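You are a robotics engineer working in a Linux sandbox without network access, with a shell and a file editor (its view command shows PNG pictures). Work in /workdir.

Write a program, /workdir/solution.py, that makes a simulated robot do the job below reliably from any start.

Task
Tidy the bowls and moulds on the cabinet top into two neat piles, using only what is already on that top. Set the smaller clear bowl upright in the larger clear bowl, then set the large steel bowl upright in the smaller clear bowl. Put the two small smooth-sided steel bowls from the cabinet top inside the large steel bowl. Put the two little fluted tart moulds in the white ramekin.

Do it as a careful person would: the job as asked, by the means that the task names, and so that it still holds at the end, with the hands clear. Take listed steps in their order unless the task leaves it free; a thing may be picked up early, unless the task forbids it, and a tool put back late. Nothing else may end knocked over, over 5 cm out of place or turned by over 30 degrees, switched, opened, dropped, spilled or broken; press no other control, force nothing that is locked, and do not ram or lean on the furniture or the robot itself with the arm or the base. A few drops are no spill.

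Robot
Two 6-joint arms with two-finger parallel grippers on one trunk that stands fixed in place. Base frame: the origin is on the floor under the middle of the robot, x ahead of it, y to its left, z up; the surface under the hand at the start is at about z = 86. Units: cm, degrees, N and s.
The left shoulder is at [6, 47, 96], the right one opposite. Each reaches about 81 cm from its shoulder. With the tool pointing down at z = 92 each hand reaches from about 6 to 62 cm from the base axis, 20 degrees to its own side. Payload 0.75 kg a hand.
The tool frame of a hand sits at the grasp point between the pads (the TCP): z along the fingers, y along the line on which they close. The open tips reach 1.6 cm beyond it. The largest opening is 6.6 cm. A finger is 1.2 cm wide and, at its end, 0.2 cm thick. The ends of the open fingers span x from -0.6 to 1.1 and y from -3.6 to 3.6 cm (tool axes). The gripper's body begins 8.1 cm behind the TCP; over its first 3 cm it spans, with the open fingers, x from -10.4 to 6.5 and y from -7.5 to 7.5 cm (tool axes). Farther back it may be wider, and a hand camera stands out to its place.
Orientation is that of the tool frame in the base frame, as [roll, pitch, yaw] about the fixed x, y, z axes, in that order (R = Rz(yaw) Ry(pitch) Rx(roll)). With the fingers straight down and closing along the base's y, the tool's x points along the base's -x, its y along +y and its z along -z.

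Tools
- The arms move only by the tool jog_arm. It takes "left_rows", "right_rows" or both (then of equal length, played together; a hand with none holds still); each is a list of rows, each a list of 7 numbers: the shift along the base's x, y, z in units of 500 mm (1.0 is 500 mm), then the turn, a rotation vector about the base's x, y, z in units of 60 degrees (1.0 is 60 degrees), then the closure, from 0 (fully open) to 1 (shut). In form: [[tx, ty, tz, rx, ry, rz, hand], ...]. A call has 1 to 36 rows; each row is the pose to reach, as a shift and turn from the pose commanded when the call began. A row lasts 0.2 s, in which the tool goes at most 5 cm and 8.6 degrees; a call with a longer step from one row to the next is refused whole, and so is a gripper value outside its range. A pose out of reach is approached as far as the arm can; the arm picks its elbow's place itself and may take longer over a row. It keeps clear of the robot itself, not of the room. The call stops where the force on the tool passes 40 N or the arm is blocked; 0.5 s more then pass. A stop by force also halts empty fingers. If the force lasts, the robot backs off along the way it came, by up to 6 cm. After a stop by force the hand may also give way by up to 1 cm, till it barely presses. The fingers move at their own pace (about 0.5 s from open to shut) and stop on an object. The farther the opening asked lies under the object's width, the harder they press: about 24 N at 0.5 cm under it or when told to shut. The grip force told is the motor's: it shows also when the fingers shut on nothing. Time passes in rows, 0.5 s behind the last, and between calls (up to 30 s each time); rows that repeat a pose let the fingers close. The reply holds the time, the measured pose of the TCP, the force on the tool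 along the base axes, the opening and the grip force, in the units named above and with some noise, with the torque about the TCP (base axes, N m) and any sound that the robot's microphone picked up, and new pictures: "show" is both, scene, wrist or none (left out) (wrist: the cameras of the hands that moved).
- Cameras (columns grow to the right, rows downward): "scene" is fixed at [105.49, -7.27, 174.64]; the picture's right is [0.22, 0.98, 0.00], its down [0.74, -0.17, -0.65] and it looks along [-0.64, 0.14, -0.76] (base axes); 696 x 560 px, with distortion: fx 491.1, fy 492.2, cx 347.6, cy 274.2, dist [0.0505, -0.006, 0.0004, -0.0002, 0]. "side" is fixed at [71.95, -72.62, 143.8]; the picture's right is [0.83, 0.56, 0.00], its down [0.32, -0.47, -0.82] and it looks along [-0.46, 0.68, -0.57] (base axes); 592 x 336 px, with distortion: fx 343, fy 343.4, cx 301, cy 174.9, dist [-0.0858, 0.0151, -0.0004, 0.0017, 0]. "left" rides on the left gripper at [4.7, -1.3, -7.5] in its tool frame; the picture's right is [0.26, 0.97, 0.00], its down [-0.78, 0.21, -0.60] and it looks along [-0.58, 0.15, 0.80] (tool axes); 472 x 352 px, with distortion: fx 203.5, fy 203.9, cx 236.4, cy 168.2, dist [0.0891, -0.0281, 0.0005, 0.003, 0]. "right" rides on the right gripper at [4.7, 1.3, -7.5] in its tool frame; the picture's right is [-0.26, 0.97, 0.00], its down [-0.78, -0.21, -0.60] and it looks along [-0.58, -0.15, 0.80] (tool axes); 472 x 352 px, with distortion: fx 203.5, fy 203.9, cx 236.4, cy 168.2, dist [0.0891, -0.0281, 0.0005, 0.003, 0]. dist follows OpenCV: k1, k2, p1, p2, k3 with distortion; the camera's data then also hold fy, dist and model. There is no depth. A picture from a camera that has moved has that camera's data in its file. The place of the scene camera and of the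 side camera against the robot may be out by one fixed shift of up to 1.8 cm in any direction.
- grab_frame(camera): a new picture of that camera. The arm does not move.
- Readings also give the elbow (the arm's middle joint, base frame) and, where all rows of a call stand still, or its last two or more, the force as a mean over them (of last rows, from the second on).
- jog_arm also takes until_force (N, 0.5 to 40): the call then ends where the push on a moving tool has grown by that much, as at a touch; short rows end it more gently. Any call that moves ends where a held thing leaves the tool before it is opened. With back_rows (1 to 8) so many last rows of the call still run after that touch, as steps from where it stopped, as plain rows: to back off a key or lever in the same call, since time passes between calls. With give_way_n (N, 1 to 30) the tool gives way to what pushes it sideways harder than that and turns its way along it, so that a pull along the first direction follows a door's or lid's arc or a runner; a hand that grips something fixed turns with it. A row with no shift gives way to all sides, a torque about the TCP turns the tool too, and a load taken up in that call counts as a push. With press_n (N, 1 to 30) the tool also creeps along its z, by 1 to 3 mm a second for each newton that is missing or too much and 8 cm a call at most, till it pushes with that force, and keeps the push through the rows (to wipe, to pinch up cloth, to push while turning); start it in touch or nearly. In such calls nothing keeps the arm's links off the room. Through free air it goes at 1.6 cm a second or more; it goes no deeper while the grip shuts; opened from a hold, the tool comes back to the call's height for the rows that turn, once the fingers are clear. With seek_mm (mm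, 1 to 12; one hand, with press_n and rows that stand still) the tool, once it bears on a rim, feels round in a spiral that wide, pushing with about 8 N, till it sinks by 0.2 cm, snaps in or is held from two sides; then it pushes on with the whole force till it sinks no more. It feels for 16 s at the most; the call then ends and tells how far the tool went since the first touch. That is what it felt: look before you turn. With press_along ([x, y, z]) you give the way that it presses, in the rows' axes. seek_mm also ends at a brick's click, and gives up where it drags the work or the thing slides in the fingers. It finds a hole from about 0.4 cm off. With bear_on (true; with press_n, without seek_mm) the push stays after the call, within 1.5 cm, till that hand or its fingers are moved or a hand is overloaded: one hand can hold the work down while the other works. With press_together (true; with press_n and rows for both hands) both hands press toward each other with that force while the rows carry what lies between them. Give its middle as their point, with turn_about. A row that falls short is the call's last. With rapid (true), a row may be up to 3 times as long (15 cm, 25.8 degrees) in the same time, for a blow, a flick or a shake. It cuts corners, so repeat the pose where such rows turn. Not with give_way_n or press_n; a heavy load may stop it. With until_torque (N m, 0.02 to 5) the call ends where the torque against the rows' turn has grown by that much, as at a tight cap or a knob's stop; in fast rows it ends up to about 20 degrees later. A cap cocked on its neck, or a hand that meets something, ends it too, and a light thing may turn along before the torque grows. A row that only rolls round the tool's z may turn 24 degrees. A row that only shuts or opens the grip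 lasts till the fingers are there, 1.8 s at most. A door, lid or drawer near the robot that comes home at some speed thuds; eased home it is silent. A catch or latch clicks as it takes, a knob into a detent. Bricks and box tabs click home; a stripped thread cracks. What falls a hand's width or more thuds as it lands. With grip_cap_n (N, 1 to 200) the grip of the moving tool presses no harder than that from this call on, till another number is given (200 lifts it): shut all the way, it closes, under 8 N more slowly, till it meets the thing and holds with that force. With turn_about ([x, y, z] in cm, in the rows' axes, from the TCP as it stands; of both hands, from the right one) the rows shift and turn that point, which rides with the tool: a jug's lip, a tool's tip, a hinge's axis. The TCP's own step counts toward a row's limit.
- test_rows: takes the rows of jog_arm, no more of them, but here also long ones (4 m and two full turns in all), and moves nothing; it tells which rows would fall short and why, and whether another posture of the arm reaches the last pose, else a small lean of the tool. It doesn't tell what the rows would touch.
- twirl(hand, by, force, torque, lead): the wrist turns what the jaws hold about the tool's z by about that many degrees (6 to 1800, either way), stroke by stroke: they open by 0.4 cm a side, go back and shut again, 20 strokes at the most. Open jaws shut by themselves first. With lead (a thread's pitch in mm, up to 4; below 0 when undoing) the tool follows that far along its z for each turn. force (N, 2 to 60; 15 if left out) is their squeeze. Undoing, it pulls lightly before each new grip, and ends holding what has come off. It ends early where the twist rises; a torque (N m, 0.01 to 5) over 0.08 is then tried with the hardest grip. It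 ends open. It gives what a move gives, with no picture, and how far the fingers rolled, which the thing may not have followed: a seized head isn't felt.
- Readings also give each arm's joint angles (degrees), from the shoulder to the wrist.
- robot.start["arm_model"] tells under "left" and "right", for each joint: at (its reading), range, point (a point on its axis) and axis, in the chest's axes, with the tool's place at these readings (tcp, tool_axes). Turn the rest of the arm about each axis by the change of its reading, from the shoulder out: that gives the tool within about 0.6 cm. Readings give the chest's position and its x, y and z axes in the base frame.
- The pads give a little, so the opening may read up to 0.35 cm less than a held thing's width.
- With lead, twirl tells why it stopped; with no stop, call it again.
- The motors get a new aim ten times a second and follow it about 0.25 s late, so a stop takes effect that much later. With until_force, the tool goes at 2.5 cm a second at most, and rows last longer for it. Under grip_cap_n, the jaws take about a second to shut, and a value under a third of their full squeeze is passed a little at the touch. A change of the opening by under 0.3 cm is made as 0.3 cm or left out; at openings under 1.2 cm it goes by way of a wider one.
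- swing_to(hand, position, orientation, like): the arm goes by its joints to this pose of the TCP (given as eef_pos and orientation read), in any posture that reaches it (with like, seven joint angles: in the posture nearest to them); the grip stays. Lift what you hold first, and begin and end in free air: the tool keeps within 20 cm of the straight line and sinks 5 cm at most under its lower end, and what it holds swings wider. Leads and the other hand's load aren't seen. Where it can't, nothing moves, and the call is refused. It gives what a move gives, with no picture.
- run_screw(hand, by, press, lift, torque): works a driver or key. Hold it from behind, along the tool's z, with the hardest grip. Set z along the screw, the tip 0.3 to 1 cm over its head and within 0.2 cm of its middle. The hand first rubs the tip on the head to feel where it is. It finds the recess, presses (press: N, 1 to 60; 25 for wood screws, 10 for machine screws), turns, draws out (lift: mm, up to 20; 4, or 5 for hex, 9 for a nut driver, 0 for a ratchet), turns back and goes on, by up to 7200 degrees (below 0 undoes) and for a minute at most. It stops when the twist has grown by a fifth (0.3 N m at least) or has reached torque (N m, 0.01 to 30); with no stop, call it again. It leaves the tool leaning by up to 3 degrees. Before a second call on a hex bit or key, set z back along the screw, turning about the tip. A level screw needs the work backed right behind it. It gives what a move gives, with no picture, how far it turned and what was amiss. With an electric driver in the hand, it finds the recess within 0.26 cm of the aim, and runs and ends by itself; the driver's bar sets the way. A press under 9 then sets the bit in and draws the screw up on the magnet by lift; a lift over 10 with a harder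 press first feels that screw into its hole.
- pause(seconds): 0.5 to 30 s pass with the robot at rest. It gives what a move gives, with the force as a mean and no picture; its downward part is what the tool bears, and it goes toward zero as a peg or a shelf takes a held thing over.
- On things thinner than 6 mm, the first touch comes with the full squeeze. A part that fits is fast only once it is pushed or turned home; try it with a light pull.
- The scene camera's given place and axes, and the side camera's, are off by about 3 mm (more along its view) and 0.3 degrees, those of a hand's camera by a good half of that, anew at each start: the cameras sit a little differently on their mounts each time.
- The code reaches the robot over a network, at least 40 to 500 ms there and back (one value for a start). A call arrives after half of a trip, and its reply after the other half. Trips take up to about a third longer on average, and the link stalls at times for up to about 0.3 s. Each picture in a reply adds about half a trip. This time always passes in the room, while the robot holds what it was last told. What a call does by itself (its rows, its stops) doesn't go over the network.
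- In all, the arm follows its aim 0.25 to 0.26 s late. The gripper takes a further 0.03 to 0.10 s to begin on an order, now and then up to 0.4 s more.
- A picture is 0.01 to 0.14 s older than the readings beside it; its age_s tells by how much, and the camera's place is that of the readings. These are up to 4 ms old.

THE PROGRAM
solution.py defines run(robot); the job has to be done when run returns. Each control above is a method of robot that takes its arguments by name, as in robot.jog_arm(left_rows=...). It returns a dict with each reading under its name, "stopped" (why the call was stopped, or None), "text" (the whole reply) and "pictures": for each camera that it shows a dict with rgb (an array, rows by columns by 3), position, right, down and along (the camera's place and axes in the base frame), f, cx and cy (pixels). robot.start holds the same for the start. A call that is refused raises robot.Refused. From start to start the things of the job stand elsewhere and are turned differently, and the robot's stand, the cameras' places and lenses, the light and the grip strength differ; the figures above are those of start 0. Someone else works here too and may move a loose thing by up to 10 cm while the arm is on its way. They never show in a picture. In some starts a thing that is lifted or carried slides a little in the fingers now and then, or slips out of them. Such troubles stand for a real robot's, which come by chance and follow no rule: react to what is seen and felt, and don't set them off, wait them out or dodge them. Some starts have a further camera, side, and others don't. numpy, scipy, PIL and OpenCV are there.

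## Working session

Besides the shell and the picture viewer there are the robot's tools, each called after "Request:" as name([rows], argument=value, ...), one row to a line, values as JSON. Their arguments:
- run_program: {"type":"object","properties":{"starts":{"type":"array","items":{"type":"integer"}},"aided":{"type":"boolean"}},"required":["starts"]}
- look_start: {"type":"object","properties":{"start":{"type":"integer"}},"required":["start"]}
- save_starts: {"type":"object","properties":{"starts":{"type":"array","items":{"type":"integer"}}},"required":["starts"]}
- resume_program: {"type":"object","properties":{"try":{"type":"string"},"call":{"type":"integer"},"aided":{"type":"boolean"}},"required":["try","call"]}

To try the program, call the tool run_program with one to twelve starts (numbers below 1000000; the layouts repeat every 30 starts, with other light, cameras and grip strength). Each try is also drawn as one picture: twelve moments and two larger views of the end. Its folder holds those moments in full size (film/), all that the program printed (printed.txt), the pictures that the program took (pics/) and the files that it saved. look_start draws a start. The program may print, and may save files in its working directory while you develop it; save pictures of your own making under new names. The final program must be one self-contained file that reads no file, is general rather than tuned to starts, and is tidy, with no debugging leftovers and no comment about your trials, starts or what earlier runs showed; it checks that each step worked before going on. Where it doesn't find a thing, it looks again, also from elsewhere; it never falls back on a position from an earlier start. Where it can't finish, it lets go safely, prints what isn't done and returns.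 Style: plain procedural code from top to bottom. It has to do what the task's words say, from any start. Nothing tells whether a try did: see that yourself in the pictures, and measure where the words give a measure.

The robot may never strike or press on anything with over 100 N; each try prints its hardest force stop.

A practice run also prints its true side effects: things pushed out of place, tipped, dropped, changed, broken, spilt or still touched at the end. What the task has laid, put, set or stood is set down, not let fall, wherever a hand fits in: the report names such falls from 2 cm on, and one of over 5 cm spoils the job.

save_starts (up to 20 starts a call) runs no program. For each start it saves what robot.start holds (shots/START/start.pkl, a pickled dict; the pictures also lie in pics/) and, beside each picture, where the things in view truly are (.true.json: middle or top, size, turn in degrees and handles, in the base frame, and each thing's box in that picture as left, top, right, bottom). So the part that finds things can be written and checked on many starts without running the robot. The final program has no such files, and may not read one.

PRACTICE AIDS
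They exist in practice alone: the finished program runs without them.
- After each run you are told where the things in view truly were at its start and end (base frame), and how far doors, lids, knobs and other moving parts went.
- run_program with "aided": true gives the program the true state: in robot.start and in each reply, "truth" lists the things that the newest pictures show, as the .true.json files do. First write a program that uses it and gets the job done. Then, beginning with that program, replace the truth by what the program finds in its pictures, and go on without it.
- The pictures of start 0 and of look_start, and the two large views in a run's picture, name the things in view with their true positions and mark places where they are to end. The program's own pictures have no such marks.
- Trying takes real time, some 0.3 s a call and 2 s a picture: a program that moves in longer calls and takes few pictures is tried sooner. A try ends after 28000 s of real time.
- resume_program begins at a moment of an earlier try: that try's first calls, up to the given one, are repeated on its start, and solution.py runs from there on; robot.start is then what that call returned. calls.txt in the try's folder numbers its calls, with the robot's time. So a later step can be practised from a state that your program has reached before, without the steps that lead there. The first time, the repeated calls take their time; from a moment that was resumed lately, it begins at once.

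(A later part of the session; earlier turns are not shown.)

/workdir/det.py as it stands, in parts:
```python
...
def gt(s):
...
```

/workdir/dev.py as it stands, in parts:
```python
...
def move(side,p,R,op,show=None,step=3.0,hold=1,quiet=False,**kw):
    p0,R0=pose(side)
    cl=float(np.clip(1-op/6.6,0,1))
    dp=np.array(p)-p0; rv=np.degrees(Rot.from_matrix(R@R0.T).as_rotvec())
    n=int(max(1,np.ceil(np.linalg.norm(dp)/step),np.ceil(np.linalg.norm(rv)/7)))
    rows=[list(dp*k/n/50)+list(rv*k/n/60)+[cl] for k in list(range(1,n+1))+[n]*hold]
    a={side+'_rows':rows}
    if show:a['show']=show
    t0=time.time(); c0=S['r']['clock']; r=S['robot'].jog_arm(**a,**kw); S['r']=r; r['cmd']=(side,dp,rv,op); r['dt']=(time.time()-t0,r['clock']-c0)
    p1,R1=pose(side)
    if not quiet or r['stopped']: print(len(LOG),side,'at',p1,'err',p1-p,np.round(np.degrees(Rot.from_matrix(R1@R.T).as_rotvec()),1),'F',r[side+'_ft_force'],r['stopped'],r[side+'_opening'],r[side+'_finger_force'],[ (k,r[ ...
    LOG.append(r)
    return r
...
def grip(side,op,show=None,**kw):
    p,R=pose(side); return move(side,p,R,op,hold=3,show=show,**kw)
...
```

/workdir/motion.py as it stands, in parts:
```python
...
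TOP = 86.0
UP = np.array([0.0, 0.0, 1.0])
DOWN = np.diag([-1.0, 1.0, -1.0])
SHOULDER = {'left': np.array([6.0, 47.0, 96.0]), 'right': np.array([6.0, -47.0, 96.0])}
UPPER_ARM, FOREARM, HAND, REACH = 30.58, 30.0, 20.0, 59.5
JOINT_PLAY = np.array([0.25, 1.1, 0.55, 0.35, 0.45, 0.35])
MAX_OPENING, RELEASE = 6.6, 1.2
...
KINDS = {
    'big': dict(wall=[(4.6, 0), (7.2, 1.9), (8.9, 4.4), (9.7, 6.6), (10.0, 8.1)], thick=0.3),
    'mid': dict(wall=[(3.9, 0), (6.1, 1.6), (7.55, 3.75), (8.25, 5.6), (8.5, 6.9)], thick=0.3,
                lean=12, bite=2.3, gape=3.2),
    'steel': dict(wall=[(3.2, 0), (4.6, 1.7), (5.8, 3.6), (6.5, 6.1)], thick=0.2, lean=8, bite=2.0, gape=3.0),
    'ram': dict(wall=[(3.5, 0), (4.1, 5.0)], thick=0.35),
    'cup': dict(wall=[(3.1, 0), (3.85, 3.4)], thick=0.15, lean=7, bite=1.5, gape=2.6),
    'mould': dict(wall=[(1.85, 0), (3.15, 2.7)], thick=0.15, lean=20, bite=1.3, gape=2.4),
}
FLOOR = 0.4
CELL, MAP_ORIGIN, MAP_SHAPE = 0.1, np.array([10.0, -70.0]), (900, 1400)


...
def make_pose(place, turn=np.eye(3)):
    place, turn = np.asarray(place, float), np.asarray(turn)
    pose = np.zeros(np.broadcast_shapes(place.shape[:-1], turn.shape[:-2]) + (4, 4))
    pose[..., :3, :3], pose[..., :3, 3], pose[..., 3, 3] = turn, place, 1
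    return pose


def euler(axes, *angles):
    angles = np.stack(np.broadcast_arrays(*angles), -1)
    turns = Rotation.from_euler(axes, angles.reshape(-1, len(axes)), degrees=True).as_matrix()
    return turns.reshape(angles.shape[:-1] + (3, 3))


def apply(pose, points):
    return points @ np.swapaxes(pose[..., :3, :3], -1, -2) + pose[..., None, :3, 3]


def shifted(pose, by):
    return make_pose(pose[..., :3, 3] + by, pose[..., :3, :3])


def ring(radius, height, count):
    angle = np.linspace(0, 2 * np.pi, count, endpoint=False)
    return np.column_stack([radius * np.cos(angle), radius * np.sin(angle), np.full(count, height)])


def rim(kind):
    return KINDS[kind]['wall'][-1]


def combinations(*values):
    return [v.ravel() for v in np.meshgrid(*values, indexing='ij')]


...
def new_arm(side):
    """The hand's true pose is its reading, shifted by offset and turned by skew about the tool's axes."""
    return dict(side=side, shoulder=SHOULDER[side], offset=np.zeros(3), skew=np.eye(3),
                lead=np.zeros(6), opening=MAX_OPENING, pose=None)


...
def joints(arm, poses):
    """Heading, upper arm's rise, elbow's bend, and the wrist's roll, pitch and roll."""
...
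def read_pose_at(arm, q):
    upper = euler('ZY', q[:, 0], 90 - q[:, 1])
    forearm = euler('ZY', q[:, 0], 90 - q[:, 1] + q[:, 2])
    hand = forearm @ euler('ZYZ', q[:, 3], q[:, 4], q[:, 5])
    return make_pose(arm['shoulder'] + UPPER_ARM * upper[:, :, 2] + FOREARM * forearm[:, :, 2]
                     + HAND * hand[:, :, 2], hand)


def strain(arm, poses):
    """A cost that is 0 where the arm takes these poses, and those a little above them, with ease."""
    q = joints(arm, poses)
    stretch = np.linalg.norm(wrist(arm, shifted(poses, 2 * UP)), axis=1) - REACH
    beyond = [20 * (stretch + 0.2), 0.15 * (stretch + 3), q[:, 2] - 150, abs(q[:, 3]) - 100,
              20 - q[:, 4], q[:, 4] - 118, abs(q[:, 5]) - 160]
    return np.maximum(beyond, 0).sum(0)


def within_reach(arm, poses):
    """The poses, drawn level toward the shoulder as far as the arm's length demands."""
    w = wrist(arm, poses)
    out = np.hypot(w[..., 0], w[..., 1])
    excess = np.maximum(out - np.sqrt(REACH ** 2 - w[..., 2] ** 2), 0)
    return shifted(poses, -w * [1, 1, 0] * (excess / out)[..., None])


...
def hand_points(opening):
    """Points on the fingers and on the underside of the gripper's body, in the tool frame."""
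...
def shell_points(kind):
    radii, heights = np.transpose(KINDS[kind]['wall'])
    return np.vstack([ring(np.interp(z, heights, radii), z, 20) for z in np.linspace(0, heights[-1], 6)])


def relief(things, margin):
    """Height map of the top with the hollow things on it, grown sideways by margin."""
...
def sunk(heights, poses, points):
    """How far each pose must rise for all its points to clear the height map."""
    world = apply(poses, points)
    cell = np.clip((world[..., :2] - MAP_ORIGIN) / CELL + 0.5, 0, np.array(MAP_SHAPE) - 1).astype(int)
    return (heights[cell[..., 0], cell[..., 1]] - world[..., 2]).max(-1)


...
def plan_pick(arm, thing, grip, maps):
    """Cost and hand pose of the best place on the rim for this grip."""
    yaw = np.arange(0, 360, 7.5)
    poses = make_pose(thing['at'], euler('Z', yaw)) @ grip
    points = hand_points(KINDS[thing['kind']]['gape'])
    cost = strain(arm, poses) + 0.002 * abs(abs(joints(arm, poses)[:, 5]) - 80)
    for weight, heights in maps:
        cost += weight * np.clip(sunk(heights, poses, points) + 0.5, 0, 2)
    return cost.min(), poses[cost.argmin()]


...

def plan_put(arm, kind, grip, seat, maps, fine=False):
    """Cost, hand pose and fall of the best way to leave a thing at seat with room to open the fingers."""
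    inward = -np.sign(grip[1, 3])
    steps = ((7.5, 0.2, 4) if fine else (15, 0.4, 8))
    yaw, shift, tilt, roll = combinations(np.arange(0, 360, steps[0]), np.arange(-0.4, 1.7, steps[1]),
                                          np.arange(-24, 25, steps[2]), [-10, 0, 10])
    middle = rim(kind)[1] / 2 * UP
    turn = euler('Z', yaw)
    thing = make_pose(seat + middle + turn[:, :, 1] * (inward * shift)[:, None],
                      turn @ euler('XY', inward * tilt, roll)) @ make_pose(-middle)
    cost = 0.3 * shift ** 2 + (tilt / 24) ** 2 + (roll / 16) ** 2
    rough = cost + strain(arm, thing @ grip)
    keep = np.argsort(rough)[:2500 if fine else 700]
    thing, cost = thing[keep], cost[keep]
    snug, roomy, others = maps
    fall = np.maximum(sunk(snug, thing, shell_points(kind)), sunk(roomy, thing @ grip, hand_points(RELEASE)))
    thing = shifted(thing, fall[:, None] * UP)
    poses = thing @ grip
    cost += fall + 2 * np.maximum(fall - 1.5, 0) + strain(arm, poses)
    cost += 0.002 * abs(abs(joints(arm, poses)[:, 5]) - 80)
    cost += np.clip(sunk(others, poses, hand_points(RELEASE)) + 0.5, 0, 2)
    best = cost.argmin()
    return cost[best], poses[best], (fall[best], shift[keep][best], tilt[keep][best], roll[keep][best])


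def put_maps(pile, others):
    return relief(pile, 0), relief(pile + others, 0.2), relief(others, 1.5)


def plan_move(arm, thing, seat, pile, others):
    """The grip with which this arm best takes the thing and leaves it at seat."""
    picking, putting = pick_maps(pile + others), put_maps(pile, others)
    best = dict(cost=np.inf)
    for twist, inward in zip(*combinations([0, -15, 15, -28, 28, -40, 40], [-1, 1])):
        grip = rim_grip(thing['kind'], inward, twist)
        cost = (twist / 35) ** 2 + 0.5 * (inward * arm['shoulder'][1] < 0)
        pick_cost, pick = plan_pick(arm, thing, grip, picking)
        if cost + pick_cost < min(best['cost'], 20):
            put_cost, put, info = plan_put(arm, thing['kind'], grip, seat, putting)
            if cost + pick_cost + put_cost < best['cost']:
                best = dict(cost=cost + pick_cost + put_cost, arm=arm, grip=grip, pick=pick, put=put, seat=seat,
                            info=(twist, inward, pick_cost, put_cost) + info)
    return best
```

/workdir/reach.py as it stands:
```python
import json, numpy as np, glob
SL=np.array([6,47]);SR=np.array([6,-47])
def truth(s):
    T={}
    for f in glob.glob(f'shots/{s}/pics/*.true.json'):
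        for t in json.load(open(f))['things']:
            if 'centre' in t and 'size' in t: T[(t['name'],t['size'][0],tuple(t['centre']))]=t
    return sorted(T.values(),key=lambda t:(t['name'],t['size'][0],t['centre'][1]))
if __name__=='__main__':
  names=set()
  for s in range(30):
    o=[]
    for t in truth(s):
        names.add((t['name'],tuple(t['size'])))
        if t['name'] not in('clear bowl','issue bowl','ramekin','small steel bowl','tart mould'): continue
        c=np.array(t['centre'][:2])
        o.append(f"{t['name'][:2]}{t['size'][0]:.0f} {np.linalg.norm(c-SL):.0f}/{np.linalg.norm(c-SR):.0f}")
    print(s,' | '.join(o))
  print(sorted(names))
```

```bash
cd /workdir && python3 - <<'EOF'
s=open('motion.py').read()
s=s.replace("30.58, 30.0, 20.0, 59.5","30.58, 30.0, 20.0, 60.2")
s=s.replace("0.15 * (stretch + 3)","0.15 * (stretch + 3.5)")
s=s.replace("cost = 0.3 * shift ** 2 + (tilt / 24) ** 2 + (roll / 16) ** 2","cost = 0.3 * shift ** 2 + (tilt / np.where(tilt < 0, 28, 20)) ** 2 + (roll / 16) ** 2")
s=s.replace("lean=20, bite=1.3","lean=20, bite=1.25")
s+='''

def free_spots(job, thing):
    """Places on the top, among the things, where both arms could handle this one; the best first."""
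    radius = rim(thing['kind'])[0]
    spots = np.column_stack(combinations(np.arange(25.0, 80), np.arange(-30.0, 31), [TOP]))
    inland = np.array([cv2.pointPolygonTest(job['known_top'], (x, y), True) for x, y, _ in spots])
    room = np.min([np.linalg.norm(spots[:, :2] - other['at'][:2], axis=1) - rim(other['kind'])[0] - radius
                   for other in job['things'] if other is not thing], axis=0)
    far = np.max([np.linalg.norm((spots - shoulder)[:, :2], axis=1) for shoulder in SHOULDER.values()], axis=0)
    cost = np.maximum(far - 60, 0) / 3 + np.maximum(4 - room, 0) + np.maximum(radius + 2 - inland, 0) / 2
    chosen = []
    for i in np.argsort(cost):
        if room[i] > 1.0 and inland[i] > 0.8 * radius and all(np.linalg.norm(spots[i] - s) > 2.5 for s in chosen):
            chosen.append(spots[i])
    return chosen[:5]


def plan_step(job, thing, pile, seat):
    """Straight to the pile where one arm reaches both, else to a free spot for the other arm to go on from."""
    others = [t for t in job['things'] if t is not thing and not any(t is member for member in pile)]
    arms = list(job['arms'].values())
    best = min((plan_move(arm, thing, seat, pile, others) for arm in arms), key=lambda plan: plan['cost'])
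    if best['cost'] > EASY:
        giver, taker = sorted(arms, key=lambda arm: -np.linalg.norm(seat - arm['shoulder']))
        for spot in free_spots(job, thing):
            first = plan_move(giver, thing, spot, [], pile + others)
            second = plan_move(taker, dict(thing, at=spot), seat, pile, others)
            first['cost'] = max(first['cost'], second['cost']) + 0.5
            best = min(best, first, key=lambda plan: plan['cost'])
            if best['cost'] < EASY:
                break
    return best if best['cost'] < FEASIBLE else None


# ---------------------------------------------------------------- moving

def take_readings(job, reply):
    for side, arm in job['arms'].items():
        arm['reading'] = make_pose(reply[side + '_eef_pos'], euler('xyz', *reply[side + '_orientation']))
        arm['width'], arm['squeeze'] = reply[side + '_opening'], reply[side + '_finger_force']


def hand_pose(arm):
    return make_pose(arm['reading'][:3, 3] + arm['offset'], arm['reading'][:3, :3] @ arm['skew'])


def coordinates(arm, poses):
    """Place, yaw, tilt and twist; the yaw is counted so that the wrist never rolls through its stop."""
    angles = Rotation.from_matrix(poses[:, :3, :3] @ DOWN).as_euler('ZXY', degrees=True)
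    heading = joints(arm, poses)[:, 0]
    angles[:, 0] = heading + (angles[:, 0] - heading + 180) % 360 - 180
    return np.column_stack([poses[:, :3, 3], angles])


def blend(arm, poses, pace, eased):
    """Poses along the given ones, about pace apart."""
    knots = coordinates(arm, np.array(poses))
    change = np.diff(knots, axis=0)
    span = np.maximum(np.linalg.norm(change[:, :3], axis=1), np.linalg.norm(change[:, 3:], axis=1) / 2.2) + 1e-6
    way = np.r_[0, np.cumsum(span)]
    count = int(np.ceil(way[-1] / pace)) + 2
    speed = np.minimum(np.minimum(np.arange(count), np.arange(count)[::-1]) + 1, 3 if eased else 1)
    at = np.r_[0, np.cumsum(speed)] / speed.sum() * way[-1]
    values = np.column_stack([np.interp(at, way, column) for column in knots.T])
    return make_pose(values[:, :3], euler('ZXY', *values[:, 3:].T) @ DOWN)


def jog_rows(commands, closure):
    """Rows from the first command through the others, split into calls."""
    steps = [commands[0]]
    for command in commands[1:]:
        last = steps[-1]
        shift = command[:3, 3] - last[:3, 3]
        turn = Rotation.from_matrix(command[:3, :3] @ last[:3, :3].T).as_rotvec()
        count = int(max(np.linalg.norm(shift) / 4.5, np.degrees(np.linalg.norm(turn)) / 8)) + 1
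        steps += [make_pose(last[:3, 3] + shift * k / count,
                            Rotation.from_rotvec(turn * k / count).as_matrix() @ last[:3, :3])
                  for k in range(1, count + 1)]
    calls = []
    for first in range(0, len(steps) - 1, 36):
        part = np.array(steps[first:first + 37])
        turns = Rotation.from_matrix(part[1:, :3, :3] @ part[0, :3, :3].T).as_rotvec(degrees=True)
        shifts = part[1:, :3, 3] - part[0, :3, 3]
        calls.append(np.column_stack([shifts / 50, turns / 60, np.full(len(turns), closure)]).tolist())
    return calls


def follow(job, arm, waypoints, pace):
    """Move through the waypoints, leading each joint by its play. False if the arm was stopped."""
    path = within_reach(arm, blend(arm, [hand_pose(arm), *waypoints], pace, True))
    q = joints(arm, path)
    q[0] = joints(arm, hand_pose(arm)[None])[0]
    leads = [arm['lead']]
    for change in np.diff(q, axis=0):
        leads.append(np.clip(leads[-1] + 10 * change, -JOINT_PLAY, JOINT_PLAY))
    arm['lead'] = leads[-1]
    for rows in jog_rows(read_pose_at(arm, q + leads), 1 - arm['opening'] / MAX_OPENING):
        reply = job['robot'].jog_arm(**{arm['side'] + '_rows': rows})
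        take_readings(job, reply)
        if reply['stopped']:
            arm['lead'] = np.zeros(6)
            return False
    return True


def settle(job, arm, goal, tolerance=0.2):
    """Work off what is left of the way to goal."""
    for _ in range(3):
        if np.linalg.norm(hand_pose(arm)[:3, 3] - within_reach(arm, goal)[:3, 3]) < tolerance:
            break
        if not follow(job, arm, [goal], 1.0):
            return False
    return True


def set_fingers(job, arm, opening):
    arm['opening'] = opening
    rows = [[0.0] * 6 + [1 - opening / MAX_OPENING]] * 2
    take_readings(job, job['robot'].jog_arm(**{arm['side'] + '_rows': rows}))


def route(arm, goal, points, heights, gap):
    """Waypoints to goal that keep the points gap above the height map."""
    path = within_reach(arm, blend(arm, [hand_pose(arm), goal], 1.5, False))
    apart = abs(np.subtract.outer(np.arange(len(path)), np.arange(len(path))))
    for _ in range(2):
        level = path[:, 2, 3] + np.maximum(sunk(heights, path, points) + gap, 0)
        level = (level - 0.9 * np.maximum(apart - 1, 0)).max(1)
        path = within_reach(arm, shifted(path, (level - path[:, 2, 3])[:, None] * UP))
    return list(path)


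def fly(job, arm, goal):
    """Take the empty hand to goal, over the top of everything."""
    heights = np.maximum(relief(job['things'], 2.5), TOP + rim('big')[1])
    return follow(job, arm, route(arm, goal, hand_points(arm['opening']), heights, 2.5) + [goal], 3.0)


def park(job, arm):
    """Draw the hand back over the robot's stand, out of the cameras' way."""
    place = arm['shoulder'] + [19, 0, 14]
    fly(job, arm, make_pose(place, euler('Z', -45 * np.sign(place[1])) @ DOWN))
'''
s=s.replace("FLOOR = 0.4\n","FLOOR = 0.4\nEASY, FEASIBLE = 3.6, 12.0\n")
s=s.replace("put=put, seat=seat,","put=put, seat=seat, pile=pile, others=others,")
s=s.replace("opening=MAX_OPENING, pose=None)","opening=MAX_OPENING)")
open('motion.py','w').write(s)
EOF
cat > t_plan.py <<'EOF'
from motion import *
from det import gt
import time,sys
np.set_printoptions(precision=1,suppress=True,linewidth=200)
arms={s:new_arm(s) for s in SHOULDER}
RISE={('mid','big'):.4,('steel','mid'):.4,('cup','steel'):.4,('cup','cup'):.7,('mould','ram'):.4,('mould','mould'):.5}
for s in map(int,sys.argv[1:]) if sys.argv[1:] else range(30):
    G=gt(s); T=[dict(kind=k,at=np.array([*p,86.])) for k in G for p in G[k]]
    job=dict(arms=arms,things=T,known_top=cv2.convexHull(np.vstack([(ring(rim(t['kind'])[0],0,16)+t['at'])[:,:2] for t in T]).astype(np.float32)))
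    get=lambda k:[t for t in T if t['kind']==k]
    t0=time.time();o=[]
    for base,seq in(('big',['mid','steel','cup','cup']),('ram',['mould','mould'])):
        pile=get(base)[:1]
        for k in seq:
            th=min([t for t in get(k) if not any(t is p for p in pile)],key=lambda t:np.linalg.norm(t['at']-pile[0]['at']))
            seat=pile[-1]['at']+UP*RISE[k,pile[-1]['kind']]
            for _ in range(2):
                b=plan_step(job,th,pile,seat)
                if not b: o.append(k+' NONE');break
                i=b['info'];o.append(f"{k[:2]}{'' if b['pile'] else str(b['seat'][:2])} {b['arm']['side'][0]} {b['cost']:.1f} w{i[0]}{'+' if i[1]>0 else '-'} f{i[4]:.1f} t{i[6]}")
                th['at']=b['seat']
                if b['pile']:break
            th['at']=seat;pile.append(th)
    print(s,'|'.join(o),round(time.time()-t0,1))
EOF
python3 t_plan.py
```

```text
0 mi l 2.3 w-28+ f0.8 t-8|st r 0.2 w0- f0.0 t0|cu r 1.5 w-28- f0.4 t-8|cu l 2.9 w40+ f0.9 t-8|mo r 2.7 w0- f1.8 t-8|mo r 1.5 w0- f1.3 t-8 3.0
1 mi l 3.1 w28+ f1.3 t-8|st r 1.3 w-28- f0.3 t0|cu r 1.8 w-28- f0.4 t-8|cu[43.  5.] l 2.6 w0+ f0.0 t0|cu r 2.1 w28- f0.7 t-8|mo r 2.7 w0- f1.8 t-8|mo r 1.5 w0- f1.3 t-8 5.0
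2 mi l 1.7 w-28+ f0.6 t-8|st[51. -3.] r 2.2 w0- f0.0 t0|st l 1.7 w-28+ f0.3 t0|cu l 2.6 w28+ f0.9 t-8|cu l 2.4 w-28+ f0.9 t-8|mo r 1.5 w0- f0.7 t-24|mo r 1.8 w0- f1.3 t-8 5.3
3 mi l 2.2 w-28+ f0.8 t-8|st r 0.6 w-15- f0.0 t0|cu r 1.6 w28- f0.4 t-8|cu l 2.6 w28+ f0.9 t-8|mo r 2.7 w0- f1.8 t-8|mo r 1.5 w0- f1.3 t-8 4.0
4 mi[54. 10.] l 3.5 w0+ f0.0 t0|mi r 3.0 w-40- f0.7 t-8|st r 2.6 w40- f0.4 t-8|cu r 3.8 w40- f1.4 t-16|cu[40.  1.] l 4.1 w0+ f0.0 t0|cu r 3.6 w40- f1.2 t-16|mo r 2.7 w0- f1.8 t-8|mo r 1.5 w0- f1.3 t-8 15.8
5 mi l 3.3 w40+ f1.2 t-8|st r 1.5 w-28- f0.3 t0|cu r 2.5 w28- f0.9 t-8|cu r 2.5 w40- f0.9 t-8|mo r 2.7 w-28- f1.3 t-24|mo r 1.5 w0- f1.3 t-8 3.9
6 mi l 0.9 w-15+ f0.5 t-8|st r 1.5 w-28- f0.3 t0|cu l 1.3 w28+ f0.4 t-8|cu l 1.5 w-15+ f0.9 t0|mo r 2.6 w0- f1.8 t-8|mo r 1.5 w0- f1.3 t-8 3.9
7 mi l 1.5 w-28+ f0.6 t-8|st r 0.6 w-15- f0.0 t0|cu r 1.4 w-28- f0.4 t-8|cu l 2.2 w28+ f0.9 t-8|mo r 2.6 w0- f1.8 t-8|mo r 1.5 w0- f1.3 t-8 3.8
8 mi l 1.2 w-15+ f0.5 t-8|st r 2.7 w-40- f0.6 t-8|cu l 1.6 w28+ f0.4 t-8|cu l 1.9 w-28+ f0.6 t-8|mo r 1.5 w0- f0.7 t-24|mo r 1.5 w0- f1.3 t-8 3.9
9 mi l 2.3 w-28+ f0.8 t-8|st r 0.2 w0- f0.0 t0|cu r 0.9 w0- f0.6 t0|cu l 2.9 w40+ f0.9 t-8|mo r 2.6 w0- f1.8 t-8|mo r 1.5 w0- f1.3 t-8 3.6
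10 mi l 1.5 w-28+ f0.6 t-8|st r 2.4 w28- f0.6 t-8|cu l 2.4 w28+ f0.9 t-8|cu l 2.2 w-28+ f0.9 t-8|mo r 1.5 w0- f0.7 t-24|mo r 1.5 w0- f1.3 t-8 3.3
11 mi l 1.5 w-28+ f0.6 t-8|st r 0.6 w-15- f0.0 t0|cu r 1.4 w-28- f0.4 t-8|cu l 2.2 w-28+ f0.9 t-8|mo r 2.7 w0- f1.8 t-8|mo r 1.5 w0- f1.3 t-8 3.2
12 mi l 0.9 w-15+ f0.5 t-8|st r 1.5 w-28- f0.3 t0|cu l 1.3 w28+ f0.4 t-8|cu l 1.5 w-15+ f0.9 t0|mo r 2.6 w0- f1.8 t-8|mo r 1.5 w0- f1.3 t-8 3.1
13 mi l 1.7 w-28+ f0.6 t-8|st r 2.1 w28- f0.6 t-8|cu l 2.6 w28+ f0.9 t-8|cu l 2.3 w-28+ f0.9 t-8|mo r 2.6 w0- f1.8 t-8|mo r 1.5 w0- f1.3 t-8 3.0
14 mi l 1.5 w-28+ f0.6 t-8|st r 0.6 w-15- f0.0 t0|cu r 1.4 w-28- f0.4 t-8|cu l 2.2 w-28+ f0.9 t-8|mo r 2.6 w0- f1.8 t-8|mo r 1.5 w0- f1.3 t-8 3.3
15 mi l 2.4 w-40+ f0.7 t-8|st r 1.5 w-28- f0.3 t0|cu r 2.6 w28- f0.9 t-8|cu l 3.3 w40- f0.9 t-8|mo r 2.7 w-28- f1.3 t-24|mo r 1.5 w0- f1.3 t-8 4.2
16 mi l 1.7 w-28+ f0.6 t-8|st r 2.3 w28- f0.6 t-8|cu l 2.6 w28+ f0.9 t-8|cu l 2.3 w-28+ f0.9 t-8|mo r 2.6 w0- f1.8 t-8|mo r 1.5 w0- f1.3 t-8 4.0
17 mi l 1.9 w28+ f0.6 t-8|st r 0.6 w-15- f0.0 t0|cu r 1.4 w28- f0.4 t-8|cu l 2.5 w28+ f0.9 t-8|mo r 2.7 w0- f1.8 t-8|mo r 1.5 w0- f1.3 t-8 3.2
18 mi l 0.9 w-15+ f0.5 t-8|st r 1.5 w-28- f0.3 t0|cu l 1.3 w28+ f0.4 t-8|cu l 1.5 w-15+ f0.9 t0|mo r 2.6 w0- f1.8 t-8|mo r 1.5 w0- f1.3 t-8 2.9
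19 mi l 1.5 w-28+ f0.6 t-8|st r 0.6 w-15- f0.0 t0|cu r 1.4 w-28- f0.4 t-8|cu l 2.2 w28+ f0.9 t-8|mo r 2.7 w0- f1.8 t-8|mo r 1.5 w0- f1.3 t-8 2.7
20 mi l 1.8 w-28+ f0.6 t-8|st[ 50. -12.] r 3.1 w0- f0.0 t0|st l 2.6 w-40+ f0.4 t-8|cu l 2.7 w28+ f0.9 t-8|cu l 2.5 w-28+ f0.9 t-8|mo l 2.1 w15+ f1.0 t-24|mo r 1.6 w0- f1.3 t-8 3.7
21 mi[52. 10.] l 2.9 w0+ f0.0 t0|mi r 2.4 w-40- f0.7 t-8|st r 1.7 w-28- f0.3 t0|cu r 2.7 w28- f0.9 t-8|cu[43.  0.] l 2.9 w0+ f0.0 t0|cu r 2.4 w-28- f0.9 t-8|mo r 2.6 w0- f1.8 t-8|mo r 1.5 w0- f1.3 t-8 5.5
22 mi l 1.7 w-28+ f0.6 t-8|st r 2.9 w40- f0.6 t-8|cu l 2.6 w28+ f0.9 t-8|cu l 2.4 w-28+ f0.9 t-8|mo r 2.7 w0- f1.8 t-8|mo r 1.5 w0- f1.3 t-8 3.0
23 mi l 0.9 w-15+ f0.5 t-8|st r 1.5 w-28- f0.3 t0|cu l 1.3 w28+ f0.4 t-8|cu l 1.5 w-15+ f0.9 t0|mo r 1.5 w0- f0.7 t-24|mo r 1.5 w0- f1.3 t-8 2.8
24 mi l 1.5 w-28+ f0.6 t-8|st r 0.6 w-15- f0.0 t0|cu r 1.4 w-28- f0.4 t-8|cu l 2.2 w28+ f0.9 t-8|mo r 2.6 w0- f1.8 t-8|mo r 1.5 w0- f1.3 t-8 3.0
25 mi l 2.2 w-28+ f0.8 t-8|st r 1.5 w-28- f0.3 t0|cu r 2.6 w28- f0.9 t-8|cu l 2.6 w-28+ f0.9 t-8|mo r 2.6 w0- f1.8 t-8|mo r 1.5 w0- f1.3 t-8 3.7
26 mi l 1.5 w-28+ f0.6 t-8|st r 0.6 w-15- f0.0 t0|cu l 2.4 w28+ f0.9 t-8|cu l 2.2 w-28+ f0.9 t-8|mo r 2.6 w0- f1.8 t-8|mo r 1.5 w0- f1.3 t-8 3.0
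27 mi l 1.8 w-28+ f0.6 t-8|st r 0.9 w-15- f0.0 t0|cu l 2.7 w28+ f0.9 t-8|cu l 2.4 w-28+ f0.9 t-8|mo r 2.6 w0- f1.8 t-8|mo r 1.5 w0- f1.3 t-8 3.0
28 mi l 1.0 w-15+ f0.5 t-8|st r 3.0 w40- f0.6 t-8|cu l 1.4 w28+ f0.4 t-8|cu l 1.5 w-15+ f0.9 t0|mo r 2.6 w0- f1.8 t-8|mo r 1.5 w0- f1.3 t-8 2.8
29 mi l 1.9 w28+ f0.6 t-8|st[43. -1.] r 2.3 w0- f0.0 t0|st l 1.8 w28+ f0.4 t0|cu l 2.7 w28+ f0.9 t-8|cu l 2.5 w-28+ f0.9 t-8|mo r 1.5 w0- f0.7 t-24|mo r 1.5 w0- f1.3 t-8 4.9
```

```bash
cd /workdir && python3 - <<'EOF'
s=open('motion.py').read()
a=s.index("def plan_put(");b=s.index("def put_maps(")
s=s[:a]+'''def rate_put(arm, kind, grip, seat, maps, ways):
    """Cost and hand pose for each way (yaw, shift, tilt, roll) to hold a thing as low over seat as there is room."""
    yaw, shift, tilt, roll = ways.T
    inward, middle, turn = -np.sign(grip[1, 3]), rim(kind)[1] / 2 * UP, euler('Z', yaw)
    thing = make_pose(seat + middle + turn[:, :, 1] * (inward * shift)[:, None],
                      turn @ euler('XY', inward * tilt, roll)) @ make_pose(-middle)
    snug, roomy, others = maps
    fingers = hand_points(RELEASE)
    fall = np.maximum(sunk(snug, thing, shell_points(kind)), sunk(roomy, thing @ grip, fingers))
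    poses = shifted(thing @ grip, fall[:, None] * UP)
    cost = fall + 2 * np.maximum(fall - 1.5, 0) + strain(arm, poses)
    cost += 0.3 * shift ** 2 + (tilt / np.where(tilt < 0, 26, 20)) ** 2 + (roll / 16) ** 2
    return cost + np.clip(sunk(others, poses, fingers) + 0.5, 0, 2), poses


def plan_put(arm, kind, grip, seat, maps):
    """Cost and hand pose of the best way to leave a thing at seat with room to open the fingers."""
    yaws = np.arange(0, 360, 10.0)
    yaws = yaws[np.argsort(strain(arm, make_pose(seat, euler('Z', yaws)) @ grip))[:4]]
    ways = np.column_stack(combinations(yaws, [0, 0.4, 0.8], [-24, -16, -8, 0, 8], [-8, 0, 8]))
    rng = np.random.default_rng(0)
    for spread in (1, 0.6, 0.3, 0):
        cost, poses = rate_put(arm, kind, grip, seat, maps, ways)
        best = cost.argmin()
        way = ways[best]
        ways = way + np.vstack([np.zeros(4), rng.normal(size=(100, 4)) * [10, 0.3, 5, 5] * spread])
    return cost[best], poses[best], ((poses[best] @ np.linalg.inv(grip) @ [0, 0, rim(kind)[1] / 2, 1])[2] - seat[2] - rim(kind)[1] / 2,) + tuple(way[1:].round(1))


'''+s[b:]
s=s.replace("    cost = strain(arm, poses) + 0.002 * abs(abs(joints(arm, poses)[:, 5]) - 80)\n","    cost = strain(arm, poses)\n")
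s=s.replace("20 - q[:, 4], q[:, 4] - 118, abs(q[:, 5]) - 160]","20 - q[:, 4], q[:, 4] - 118, abs(q[:, 5]) - 160, 0.002 * abs(abs(q[:, 5]) - 80)]")
open('motion.py','w').write(s)
EOF
python3 t_plan.py 0 1 2 4 8 9 15 20 21 29
```

```text
0 mi l 1.9 w-28+ f0.6 t-6.7|st r 0.1 w0- f0.1 t-0.8|cu r 1.4 w-28- f0.4 t-7.2|cu l 2.8 w40+ f0.8 t-9.3|mo r 1.6 w0- f0.8 t-22.9|mo r 1.4 w0- f1.1 t-12.0 1.6
1 mi l 2.6 w40+ f0.6 t-9.4|st r 1.0 w15- f0.2 t-1.0|cu r 1.7 w-28- f0.4 t-7.7|cu l 3.4 w40+ f1.3 t-7.2|mo r 1.6 w0- f0.8 t-23.9|mo r 1.4 w0- f1.1 t-12.0 1.7
2 mi l 1.5 w-15+ f0.6 t-3.5|st[51. -3.] r 2.0 w0- f-0.0 t0.0|st l 1.5 w-28+ f0.1 t-1.6|cu l 2.1 w-28+ f0.5 t-8.6|cu l 2.0 w-28+ f0.6 t-6.7|mo r 1.6 w0- f0.7 t-24.8|mo r 1.6 w0- f1.1 t-12.0 2.1
4 mi[54. 10.] l 3.3 w0+ f0.0 t0.0|mi r 2.8 w-40- f0.7 t-9.4|st r 2.1 w28- f0.5 t-4.2|cu r 3.3 w40- f1.0 t-14.9|cu[42.  3.] l 3.5 w0+ f0.0 t0.0|cu r 3.0 w40- f0.9 t-11.8|mo r 1.7 w0- f0.8 t-23.9|mo r 1.4 w0- f1.1 t-12.0 3.0
8 mi l 0.8 w0+ f0.2 t-2.9|st r 2.4 w-40- f0.4 t-6.8|cu l 1.6 w-28+ f0.4 t-7.9|cu l 1.6 w28+ f0.5 t-6.2|mo r 1.6 w0- f0.7 t-24.0|mo r 1.4 w0- f1.1 t-12.0 1.5
9 mi l 1.9 w-28+ f0.6 t-6.7|st r 0.1 w0- f0.1 t-0.8|cu r 0.7 w0- f0.2 t-3.5|cu l 2.8 w40+ f0.8 t-9.3|mo r 1.6 w0- f0.8 t-22.9|mo r 1.4 w0- f1.1 t-12.0 1.5
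15 mi l 2.2 w-28+ f0.5 t-6.3|st r 1.3 w-28- f0.2 t-3.4|cu r 1.9 w-28- f0.5 t-8.6|cu l 2.7 w40+ f0.8 t-10.1|mo r 1.6 w0- f0.7 t-24.0|mo r 1.4 w0- f1.1 t-12.0 1.7
20 mi l 1.7 w28+ f0.5 t-7.1|st[ 50. -12.] r 2.9 w0- f-0.0 t0.0|st l 2.4 w-40+ f0.4 t-6.7|cu l 2.3 w28+ f0.7 t-9.0|cu l 2.3 w28+ f0.8 t-7.5|mo l 2.2 w15+ f1.3 t-20.1|mo r 1.6 w0- f1.4 t-6.9 2.0
21 mi[52. 10.] l 2.7 w0+ f0.0 t0.0|mi r 2.2 w28- f0.5 t-7.1|st r 1.5 w-28- f0.1 t-1.9|cu r 2.2 w28- f0.6 t-9.2|cu[43.  0.] l 2.7 w0+ f0.0 t0.0|cu r 2.2 w-28- f0.8 t-6.0|mo r 1.6 w0- f0.7 t-24.0|mo r 1.4 w0- f1.1 t-12.0 3.0
29 mi l 1.7 w-28+ f0.5 t-6.7|st r 3.6 w40- f0.7 t-7.0|cu l 2.4 w28+ f0.7 t-9.0|cu l 2.3 w-28+ f0.9 t-5.4|mo r 1.6 w0- f0.7 t-24.0|mo r 1.4 w0- f1.1 t-12.0 1.7
```

```bash
cd /workdir && python3 -c "
import pickle
L=pickle.load(open('runs/004_start0/log.pkl','rb'))
for t in L[14]['truth']: print(t)
print([len(r['truth']) for r in L[:40]])
print({k:(v if k!='rgb' else v.shape) for k,v in L[7]['pictures']['left'].items()})
"; cat runs/004_start0/calls.txt | head -3; ls runs/004_start0/pics | head -5
```

```text
{'name': 'clear bowl', 'centre': [53.6, 11.5, 101.6], 'size': [17.0, 17.0, 6.9], 'yaw': 79.0, 'tilt': 10, 'foot_top_z': [96.7, 106.5]}
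{'name': 'glass bowl', 'top': [53.0, -7.0, 86.4], 'size': [8.1, 8.1], 'yaw': 90.0}
{'name': 'issue bowl', 'centre': [52.9, -29.1, 89.0], 'size': [13.0, 13.0, 6.1], 'yaw': 111.0, 'tilt': 0, 'foot_top_z': [86.0, 92.1]}
{'name': 'glass bowl', 'top': [54.1, 11.4, 98.6], 'size': [7.0, 7.0], 'yaw': 79.0}
{'name': 'small steel bowl', 'centre': [38.5, 11.9, 87.7], 'size': [7.6, 7.8, 3.4], 'yaw': -70.0, 'tilt': 0, 'foot_top_z': [86.0, 89.4]}
{'name': 'store bowl', 'top': [52.9, -29.1, 86.4], 'size': [5.7, 5.7], 'yaw': 111.0}
{'name': 'small steel bowl', 'centre': [38.5, 26.1, 87.7], 'size': [7.6, 7.8, 3.4], 'yaw': -171.0, 'tilt': 0, 'foot_top_z': [86.0, 89.4]}
{'name': 'tart mould', 'centre': [33.5, -7.1, 87.4], 'size': [6.4, 5.5, 2.7], 'yaw': 136.0, 'tilt': 0, 'foot_top_z': [86.0, 88.7]}
{'name': 'ramekin', 'top': [34.1, -20.4, 86.4], 'size': [4.9, 4.9], 'yaw': 107.0}
{'name': 'tart mould', 'centre': [34.5, -37.7, 87.4], 'size': [6.4, 5.5, 2.7], 'yaw': 106.0, 'tilt': 0, 'foot_top_z': [86.0, 88.7]}
{'name': 'ramekin', 'centre': [34.0, -20.2, 88.5], 'size': [8.0, 8.2, 5.0], 'yaw': 107.0, 'tilt': 0, 'foot_top_z': [86.0, 91.0]}
{'name': 'clear bowl', 'centre': [53.0, -7.0, 90.0], 'size': [20.0, 20.0, 8.1], 'yaw': 90.0, 'tilt': 0, 'foot_top_z': [86.0, 94.1]}
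{'name': 'baking cabinet drawer five', 'centre': [44.9, -9.0, 71.1], 'handles': [[26.8, -9.0, 73.0]], 'moves': 'slides', 'axis': [-1.0, 0.0, 0.0], 'now': 0.0, 'shut_open': [0.0, 36.8]}
{'name': 'tea towel', 'centre': [57.1, -59.9, 86.1], 'corners': [[40.1, -39.8, 86.1], [43.2, -82.0, 86.2], [74.8, -80.7, 86.1], [71.7, -38.5, 86.1]], 'top_z': 86.2, 'own_corners': [[74.8, -80.7, 86.1], [71.7, -38.5, 86.1], [40.1, -39.8, 86.1], [43.2, -82.0, 86.2]], 'lies_open': 1.0}
{'name': 'baking cabinet drawer nine', 'centre': [44.9, -51.0, 71.1], 'handles': [[26.8, -51.0, 73.0]], 'moves': 'slides', 'axis': [-1.0, 0.0, 0.0], 'now': 0.0, 'shut_open': [0.0, 36.8]}
[13, 14, 14, 16, 16, 16, 15, 16, 16, 16, 16, 16, 16, 16, 15, 15, 15, 15, 15, 15, 15, 16, 16, 16, 16, 16, 16, 15, 14, 14, 15, 15, 15, 12, 12, 12, 12, 12, 12, 12]
1 2.0 s jog_arm
2 3.3 s jog_arm
3 7.7 s jog_arm
000_left.json
000_left.png
000_right.json
000_right.png
000_scene.jsonTraceback (most recent call last):
  File "<string>", line 6, in <module>
    print({k:(v if k!='rgb' else v.shape) for k,v in L[7]['pictures']['left'].items()})
                                                     ~~~~~~~~~~~~~~~~^^^^^^^^
KeyError: 'left'
```

```bash
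cd /workdir && cat > logger.py <<'EOF'
import pickle, cv2, numpy as np
KN={20.0:'big',17.0:'mid',13.0:'steel',8.0:'ram',7.6:'cup',6.4:'mould'}
class Logged:
    def __init__(s,robot):
        s.r=robot; s.start=robot.start; s.Refused=robot.Refused; s.f=open('log.pkl','wb'); s.tag='start'; s.n=0; s.job=None; s.extra={}
        s.last=robot.start; s.write(robot.start,None)
    def write(s,r,call):
        e={k:v for k,v in s.last.items() if k not in('pictures','truth','arm_model')}
        e.update({k:v for k,v in r.items() if k not in('pictures','arm_model')})
        e['pictures']={c:dict(p,rgb=cv2.imencode('.png',p['rgb'],[16,1])[1]) for c,p in r.get('pictures',{}).items()}
        e['tag']=s.tag; e['call']=call; e['n']=s.n; e['extra']=s.extra
        if s.job: e['arms']={k:dict(offset=a['offset'],skew=a['skew']) for k,a in s.job['arms'].items()}; e['things']=[dict(t) for t in s.job.get('things',[])]
        pickle.dump(e,s.f); s.f.flush(); s.n+=1; s.truth=r.get('truth')
    def jog_arm(s,**k):
        r=s.r.jog_arm(**k); s.last=r; s.write(r,k)
        if r['stopped']: print(s.n-1,s.tag,'STOP',r['stopped'])
        return r
    def grab_frame(s,**k):
        r=s.r.grab_frame(**k); s.write(r,k); return r
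def load(path,pics=True):
    L=[];f=open(path if path.endswith('.pkl') else path+'/log.pkl','rb')
    while True:
        try: e=pickle.load(f)
        except Exception: return L
        L.append(e)
def pic(e,cam):
    p=e['pictures'][cam]; return dict(p,rgb=cv2.imdecode(p['rgb'],1))
def objs(truth,kind=None):
    return [dict(t,kind=KN[t['size'][0]]) for t in truth or [] if 'centre' in t and 'size' in t and t['size'][0] in KN and kind in(None,KN[t['size'][0]])]
EOF
cat > solution.py <<'EOF'
import sys; sys.path.insert(0,'/workdir')
from motion import *
from logger import *
np.set_printoptions(precision=1,suppress=True,linewidth=200)
RISE={'big':.4,'mid':.4,'steel':.4,'cup':.7,'ram':.4,'mould':.5}
def sync(job,held=None):
    T=objs(job['robot'].truth)
    for k in KINDS:
        A=[t for t in job['things'] if t['kind']==k]; B=[t for t in T if t['kind']==k]
        pairs=sorted((np.linalg.norm(a['centre']-b['centre']),i,j) for i,a in enumerate(A) for j,b in enumerate(B))
        ui=set();uj=set()
        for d,i,j in pairs:
            if i in ui or j in uj: continue
            ui.add(i);uj.add(j);a,b=A[i],B[j]
            if d>1.0 and a is not held: print(job['robot'].n,job['robot'].tag,'MOVED',k,a['centre'],b['centre'],b['tilt'])
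            a['centre']=np.array(b['centre']);a['tilt']=b['tilt'];a['true']=b
            if a is not held: a['at']=np.array([*b['centre'][:2],b['foot_top_z'][0]])
        for j,b in enumerate(B):
            if j not in uj and len(A)<(2 if k in('cup','mould') else 1):
                job['things'].append(dict(kind=k,centre=np.array(b['centre']),at=np.array([*b['centre'][:2],b['foot_top_z'][0]]),tilt=0,true=b))
def snap(job,tag,*cams,held=None):
    job['robot'].tag=tag
    for c in cams:
        if c in job['robot'].start['pictures']: job['robot'].grab_frame(camera=c); sync(job,held)
def holding(arm): return arm['width']>0.07 and arm['width']<1.5
def st(t): return f"{t['centre']} t{t['tilt']}"
def transfer(job,thing,plan):
    arm=plan['arm'];side=arm['side'];kind=thing['kind'];shape=KINDS[kind];R=job['robot'];pile=plan['pile']
    R.extra=dict(kind=kind,side=side,plan={k:plan[k] for k in('grip','pick','put','seat','info')},npile=len(pile))
    arm['opening']=shape['gape']
    R.tag='to_dest'
    if pile:
        high=shifted(plan['put'],UP*(max(t['at'][2]+rim(t['kind'])[1] for t in pile)+5-plan['put'][2,3]))
        fly(job,arm,high); snap(job,'dest',side)
    at=thing['at'].copy(); pick=plan['pick']
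    own=pick@np.linalg.inv(plan['grip']); out=own[:3,:3]@euler('X',-np.sign(plan['grip'][1,3])*shape['lean'])[:,2]
    R.tag='to_hover'; fly(job,arm,shifted(pick,out*(shape['bite']+4.5))); snap(job,'hover',side)
    if np.linalg.norm(thing['at']-at)>1: return
    entry=shifted(pick,out*(shape['bite']+1))
    R.tag='to_entry'; follow(job,arm,[entry],1.2); settle(job,arm,entry,.25); snap(job,'entry',side)
    if np.linalg.norm(thing['at']-at)>1: return
    R.tag='to_pick'; follow(job,arm,[pick],0.8); e0=hand_pose(arm)[:3,3]-pick[:3,3]; settle(job,arm,pick)
    R.tag='close'; set_fingers(job,arm,0); snap(job,'gripped',side,held=thing)
    g=thing['centre'][:2]-at[:2]
    if not holding(arm):
        print(R.n,'MISS',kind,arm['width'],arm['squeeze']); set_fingers(job,arm,shape['gape']); follow(job,arm,[entry],1); return
    R.tag='lift'; follow(job,arm,[shifted(hand_pose(arm),UP*3)],1.0); snap(job,'lifted',side,'scene',held=thing)
    t1=thing['tilt']
    def measure():
        own=hand_pose(arm)@np.linalg.inv(plan['grip']); own=shifted(own,thing['centre']-apply(own,rim(kind)[1]/2*UP[None])[0])
        return np.linalg.inv(own)@hand_pose(arm)
    if not holding(arm): print(R.n,'LOST at lift',kind,st(thing)); set_fingers(job,arm,shape['gape']); return
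    grip=measure(); maps=put_maps(pile,plan['others'])
    cost,put,info=plan_put(arm,kind,grip,plan['seat'],maps)
    pts=np.vstack([hand_points(0),apply(np.linalg.inv(grip),shell_points(kind))])
    H=relief(pile+plan['others'],2.0)
    gate=put
    for _ in range(2): gate=within_reach(arm,shifted(gate,UP*max(sunk(H,gate,pts)+1.5,0)))
    R.tag='carry'; follow(job,arm,route(arm,gate,pts,H,2.0)[:-1]+[gate],2.0); settle(job,arm,gate,.3)
    base=pile[0]['at'].copy() if pile else None
    snap(job,'gate',side,'scene',held=thing)
    if not holding(arm): print(R.n,'LOST at gate',kind,st(thing)); set_fingers(job,arm,shape['gape']); return
    g2=measure(); d=np.linalg.inv(g2)[:3,3]-np.linalg.inv(grip)[:3,3]; t2=thing['tilt']
    seat=plan['seat']+(pile[0]['at']-base if pile else 0)
    cost,put,info=plan_put(arm,kind,g2,seat,put_maps(pile,plan['others']))
    R.tag='lower'; follow(job,arm,[shifted(put,UP*2),put],0.8); e1=hand_pose(arm)[:3,3]-put[:3,3]; settle(job,arm,put); snap(job,'down',side,held=thing)
    c0=thing['centre'].copy(); t3=thing['tilt']; F=R.last[side+'_ft_force']; w=arm['width']
    R.tag='open'; set_fingers(job,arm,RELEASE); sync(job,thing)
    own=put@np.linalg.inv(g2); y=own[:3,1]*[1,1,0]; y/=np.linalg.norm(y); a=np.radians(shape['lean'])*.6
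    out=UP*np.cos(a)+y*np.sign(g2[1,3])*np.sin(a)
    p=hand_pose(arm); top=max([t['at'][2]+rim(t['kind'])[1] for t in pile+[dict(thing,at=seat)]])
    R.tag='retreat'; follow(job,arm,[shifted(p,out*3),shifted(p,out*3+UP*(top+2-p[2,3]))],1.0); snap(job,'after',side,held=thing); sync(job)
    print(R.n,kind,side[0],plan['info'][:2],'w',round(w,2),'grab',g,'tilts',t1,t2,t3,thing['tilt'],'drift',d,'fall',round(c0[2]-thing['centre'][2],1),'plan',np.array(info),'end',thing['at']-seat,'base',pile[0]['at']-base if pile else '','e',e0,e1,'F',F)
def run(robot):
    R=Logged(robot)
    job=dict(robot=R,arms={s:new_arm(s) for s in SHOULDER},things=[]); R.job=job
    take_readings(job,robot.start); sync(job)
    for a in job['arms'].values(): park(job,a)
    snap(job,'survey','scene','side')
    T=job['things']; get=lambda k:[t for t in T if t['kind']==k]
    job['known_top']=cv2.convexHull(np.vstack([(ring(rim(t['kind'])[0],0,16)+t['at'])[:,:2] for t in T]).astype(np.float32))
    for base,seq in(('big',['mid','steel','cup','cup']),('ram',['mould','mould'])):
        pile=get(base)[:1]
        for k in seq:
            for attempt in range(4):
                th=min([t for t in get(k) if not any(t is p for p in pile)],key=lambda t:np.linalg.norm(t['at']-pile[0]['at']))
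                if th['tilt']>20: print('TIPPED',k,st(th));break
                plan=plan_step(job,th,pile,pile[-1]['at']+UP*RISE[pile[-1]['kind']])
                if not plan: print('no plan',k);break
                transfer(job,th,plan); R.tag='park'; park(job,plan['arm']); snap(job,'survey','scene','side')
                if np.linalg.norm(th['at'][:2]-pile[0]['at'][:2])<3: pile.append(th);break
    print('END',R.last['clock'],[(t['kind'],st(t)) for t in T])
EOF
cat > /tmp/fake.py <<'EOF'
import sys,pickle,os; sys.path.insert(0,'/workdir'); os.makedirs('/tmp/fk',exist_ok=True); os.chdir('/tmp/fk')
from solution import *
from reach import truth
class F:
    Refused=Exception
    def __init__(s,n):
        s.start=pickle.load(open(f'/workdir/shots/{n}/start.pkl','rb')); os.chdir('/workdir'); s.T=truth(n); os.chdir('/tmp/fk'); s.start['truth']=s.T; s.r=dict(s.start); s.rows=0; s.held=None
    def jog_arm(s,**k):
        side='left' if 'left_rows' in k else 'right'; rows=np.array(k[side+'_rows']); assert len(rows)<=36
        z=np.vstack([np.zeros(7),rows]); assert np.linalg.norm(np.diff(z[:,:3],axis=0),axis=1).max()<.1
        Q=Rotation.from_rotvec(z[:,3:6]*60,degrees=True); assert np.degrees((Q[1:]*Q[:-1].inv()).magnitude()).max()<8.6
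        r=dict(s.r,pictures={}); r[side+'_eef_pos']=np.array(r[side+'_eef_pos'])+rows[-1,:3]*50
        r[side+'_orientation']=(Q[-1]*Rotation.from_euler('xyz',r[side+'_orientation'],degrees=True)).as_euler('xyz',degrees=True)
        r[side+'_opening']=max(.2,(1-rows[-1,6])*6.6); r['clock']+=.2*len(rows)+.7
        if rows[-1,6]==1:
            if s.held is None: s.held=min(s.T,key=lambda t:abs(np.linalg.norm(np.array(t['centre'][:2])-r[side+'_eef_pos'][:2])-t['size'][0]/2)); s.rel=np.linalg.inv(s.P(r,side))@[*s.held['centre'],1]
            c=s.P(r,side)@s.rel; s.held['centre']=list(c[:3]); s.held['foot_top_z']=[c[2]-s.held['size'][2]/2,0]
        else: s.held=None
        s.r=r; return r
    def P(s,r,side): return make_pose(r[side+'_eef_pos'],euler('xyz',*r[side+'_orientation']))
    def grab_frame(s,camera): return dict(stopped=None,pictures={},truth=s.T)
import time;t=time.time();run(F(int(sys.argv[1])));print(time.time()-t)
EOF
python3 /tmp/fake.py 2 2>&1 | cut -c1-260 | tail -20
```

```text
37 mid l (np.int64(-15), np.int64(1)) w 0.2 grab [0. 0.] tilts 0 0 0 0 drift [ 0. -0.  0.] fall 0.0 plan [ 0.  -0.4  0.3 -0.1] end [-0.2  1.1 -0.2] base [0. 0. 0.] e [-0.2 -0.6 -1.8] [-0.1 -0.8  0.1] F [0.7, -0.3, 0.6]
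70 steel r (np.int64(0), np.int64(-1)) w 0.2 grab [-0.  0.] tilts 0 0 0 0 drift [ 0. -0.  0.] fall 0.0 plan [-0.  0.  0.  0.] end [0.5 0.2 3. ] base  e [ 0.1 -0.4  1.6] [-0.4  0.  -2.8] F [-0.3, 1.1, 0.7]
105 steel l (np.int64(-28), np.int64(1)) w 0.2 grab [0. 0.] tilts 0 0 0 0 drift [-0. -0. -0.] fall 0.0 plan [ 0.1 -0.2  1.9 -1.3] end [-0.5 -0.3 -1.9] base [0. 0. 0.] e [ 0.4  0.3 -2.4] [0.2 0.3 1.1] F [0.7, -0.3, 0.6]
140 cup l (np.int64(28), np.int64(1)) w 0.2 grab [0. 0.] tilts 0 0 0 0 drift [0. 0. 0.] fall 0.0 plan [ 1.7  0.4 -2.5 -1.4] end [-0.7 -1.   1.5] base [0. 0. 0.] e [-0.2  0.5 -0.5] [0.6 0.5 0.1] F [0.7, -0.3, 0.6]
177 cup l (np.int64(28), np.int64(1)) w 0.2 grab [0. 0.] tilts 0 0 0 0 drift [ 0. -0. -0.] fall 0.0 plan [ 0.4 -0.  -4.3  2.1] end [-0.3 -0.5  2.8] base [0. 0. 0.] e [-0.5 -0.2 -0.5] [ 0.2  0.5 -3.2] F [0.7, -0.3, 0.6]
212 mould r (np.int64(0), np.int64(-1)) w 0.2 grab [0. 0.] tilts 0 0 0 0 drift [ 0. -0. -0.] fall 0.0 plan [  0.7  -0.  -25.    5.5] end [0.4 0.3 3.2] base [0. 0. 0.] e [-0.6  0.1 -0.5] [-0.2 -0.  -2.4] F [-0.3, 1.1, 0.7]
247 mould l (np.int64(0), np.int64(1)) w 0.2 grab [0. 0.] tilts 0 0 0 0 drift [ 0.  0. -0.] fall 0.0 plan [-0.1  0.   0.   0. ] end [ 0.8 -0.2  2.9] base [0. 0. 0.] e [ 0.  -1.  -0.3] [-0.6 -0.  -3. ] F [0.7, -0.3, 0.6]
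END 355.6 [('big', '[64.9 10.3 90. ] t0'), ('mid', '[64.7 11.4 89.6] t0'), ('steel', '[64.2 11.1 87.7] t0'), ('ram', '[38.4 -7.2 88.5] t0'), ('cup', '[63.5 10.1 88.2] t0'), ('cup', '[63.2  9.7 91.7] t0'), ('mould', '[38.8 -6.9 90.9] t0'), ('mould', '[39.6 -7.1
3.8886759281158447
```

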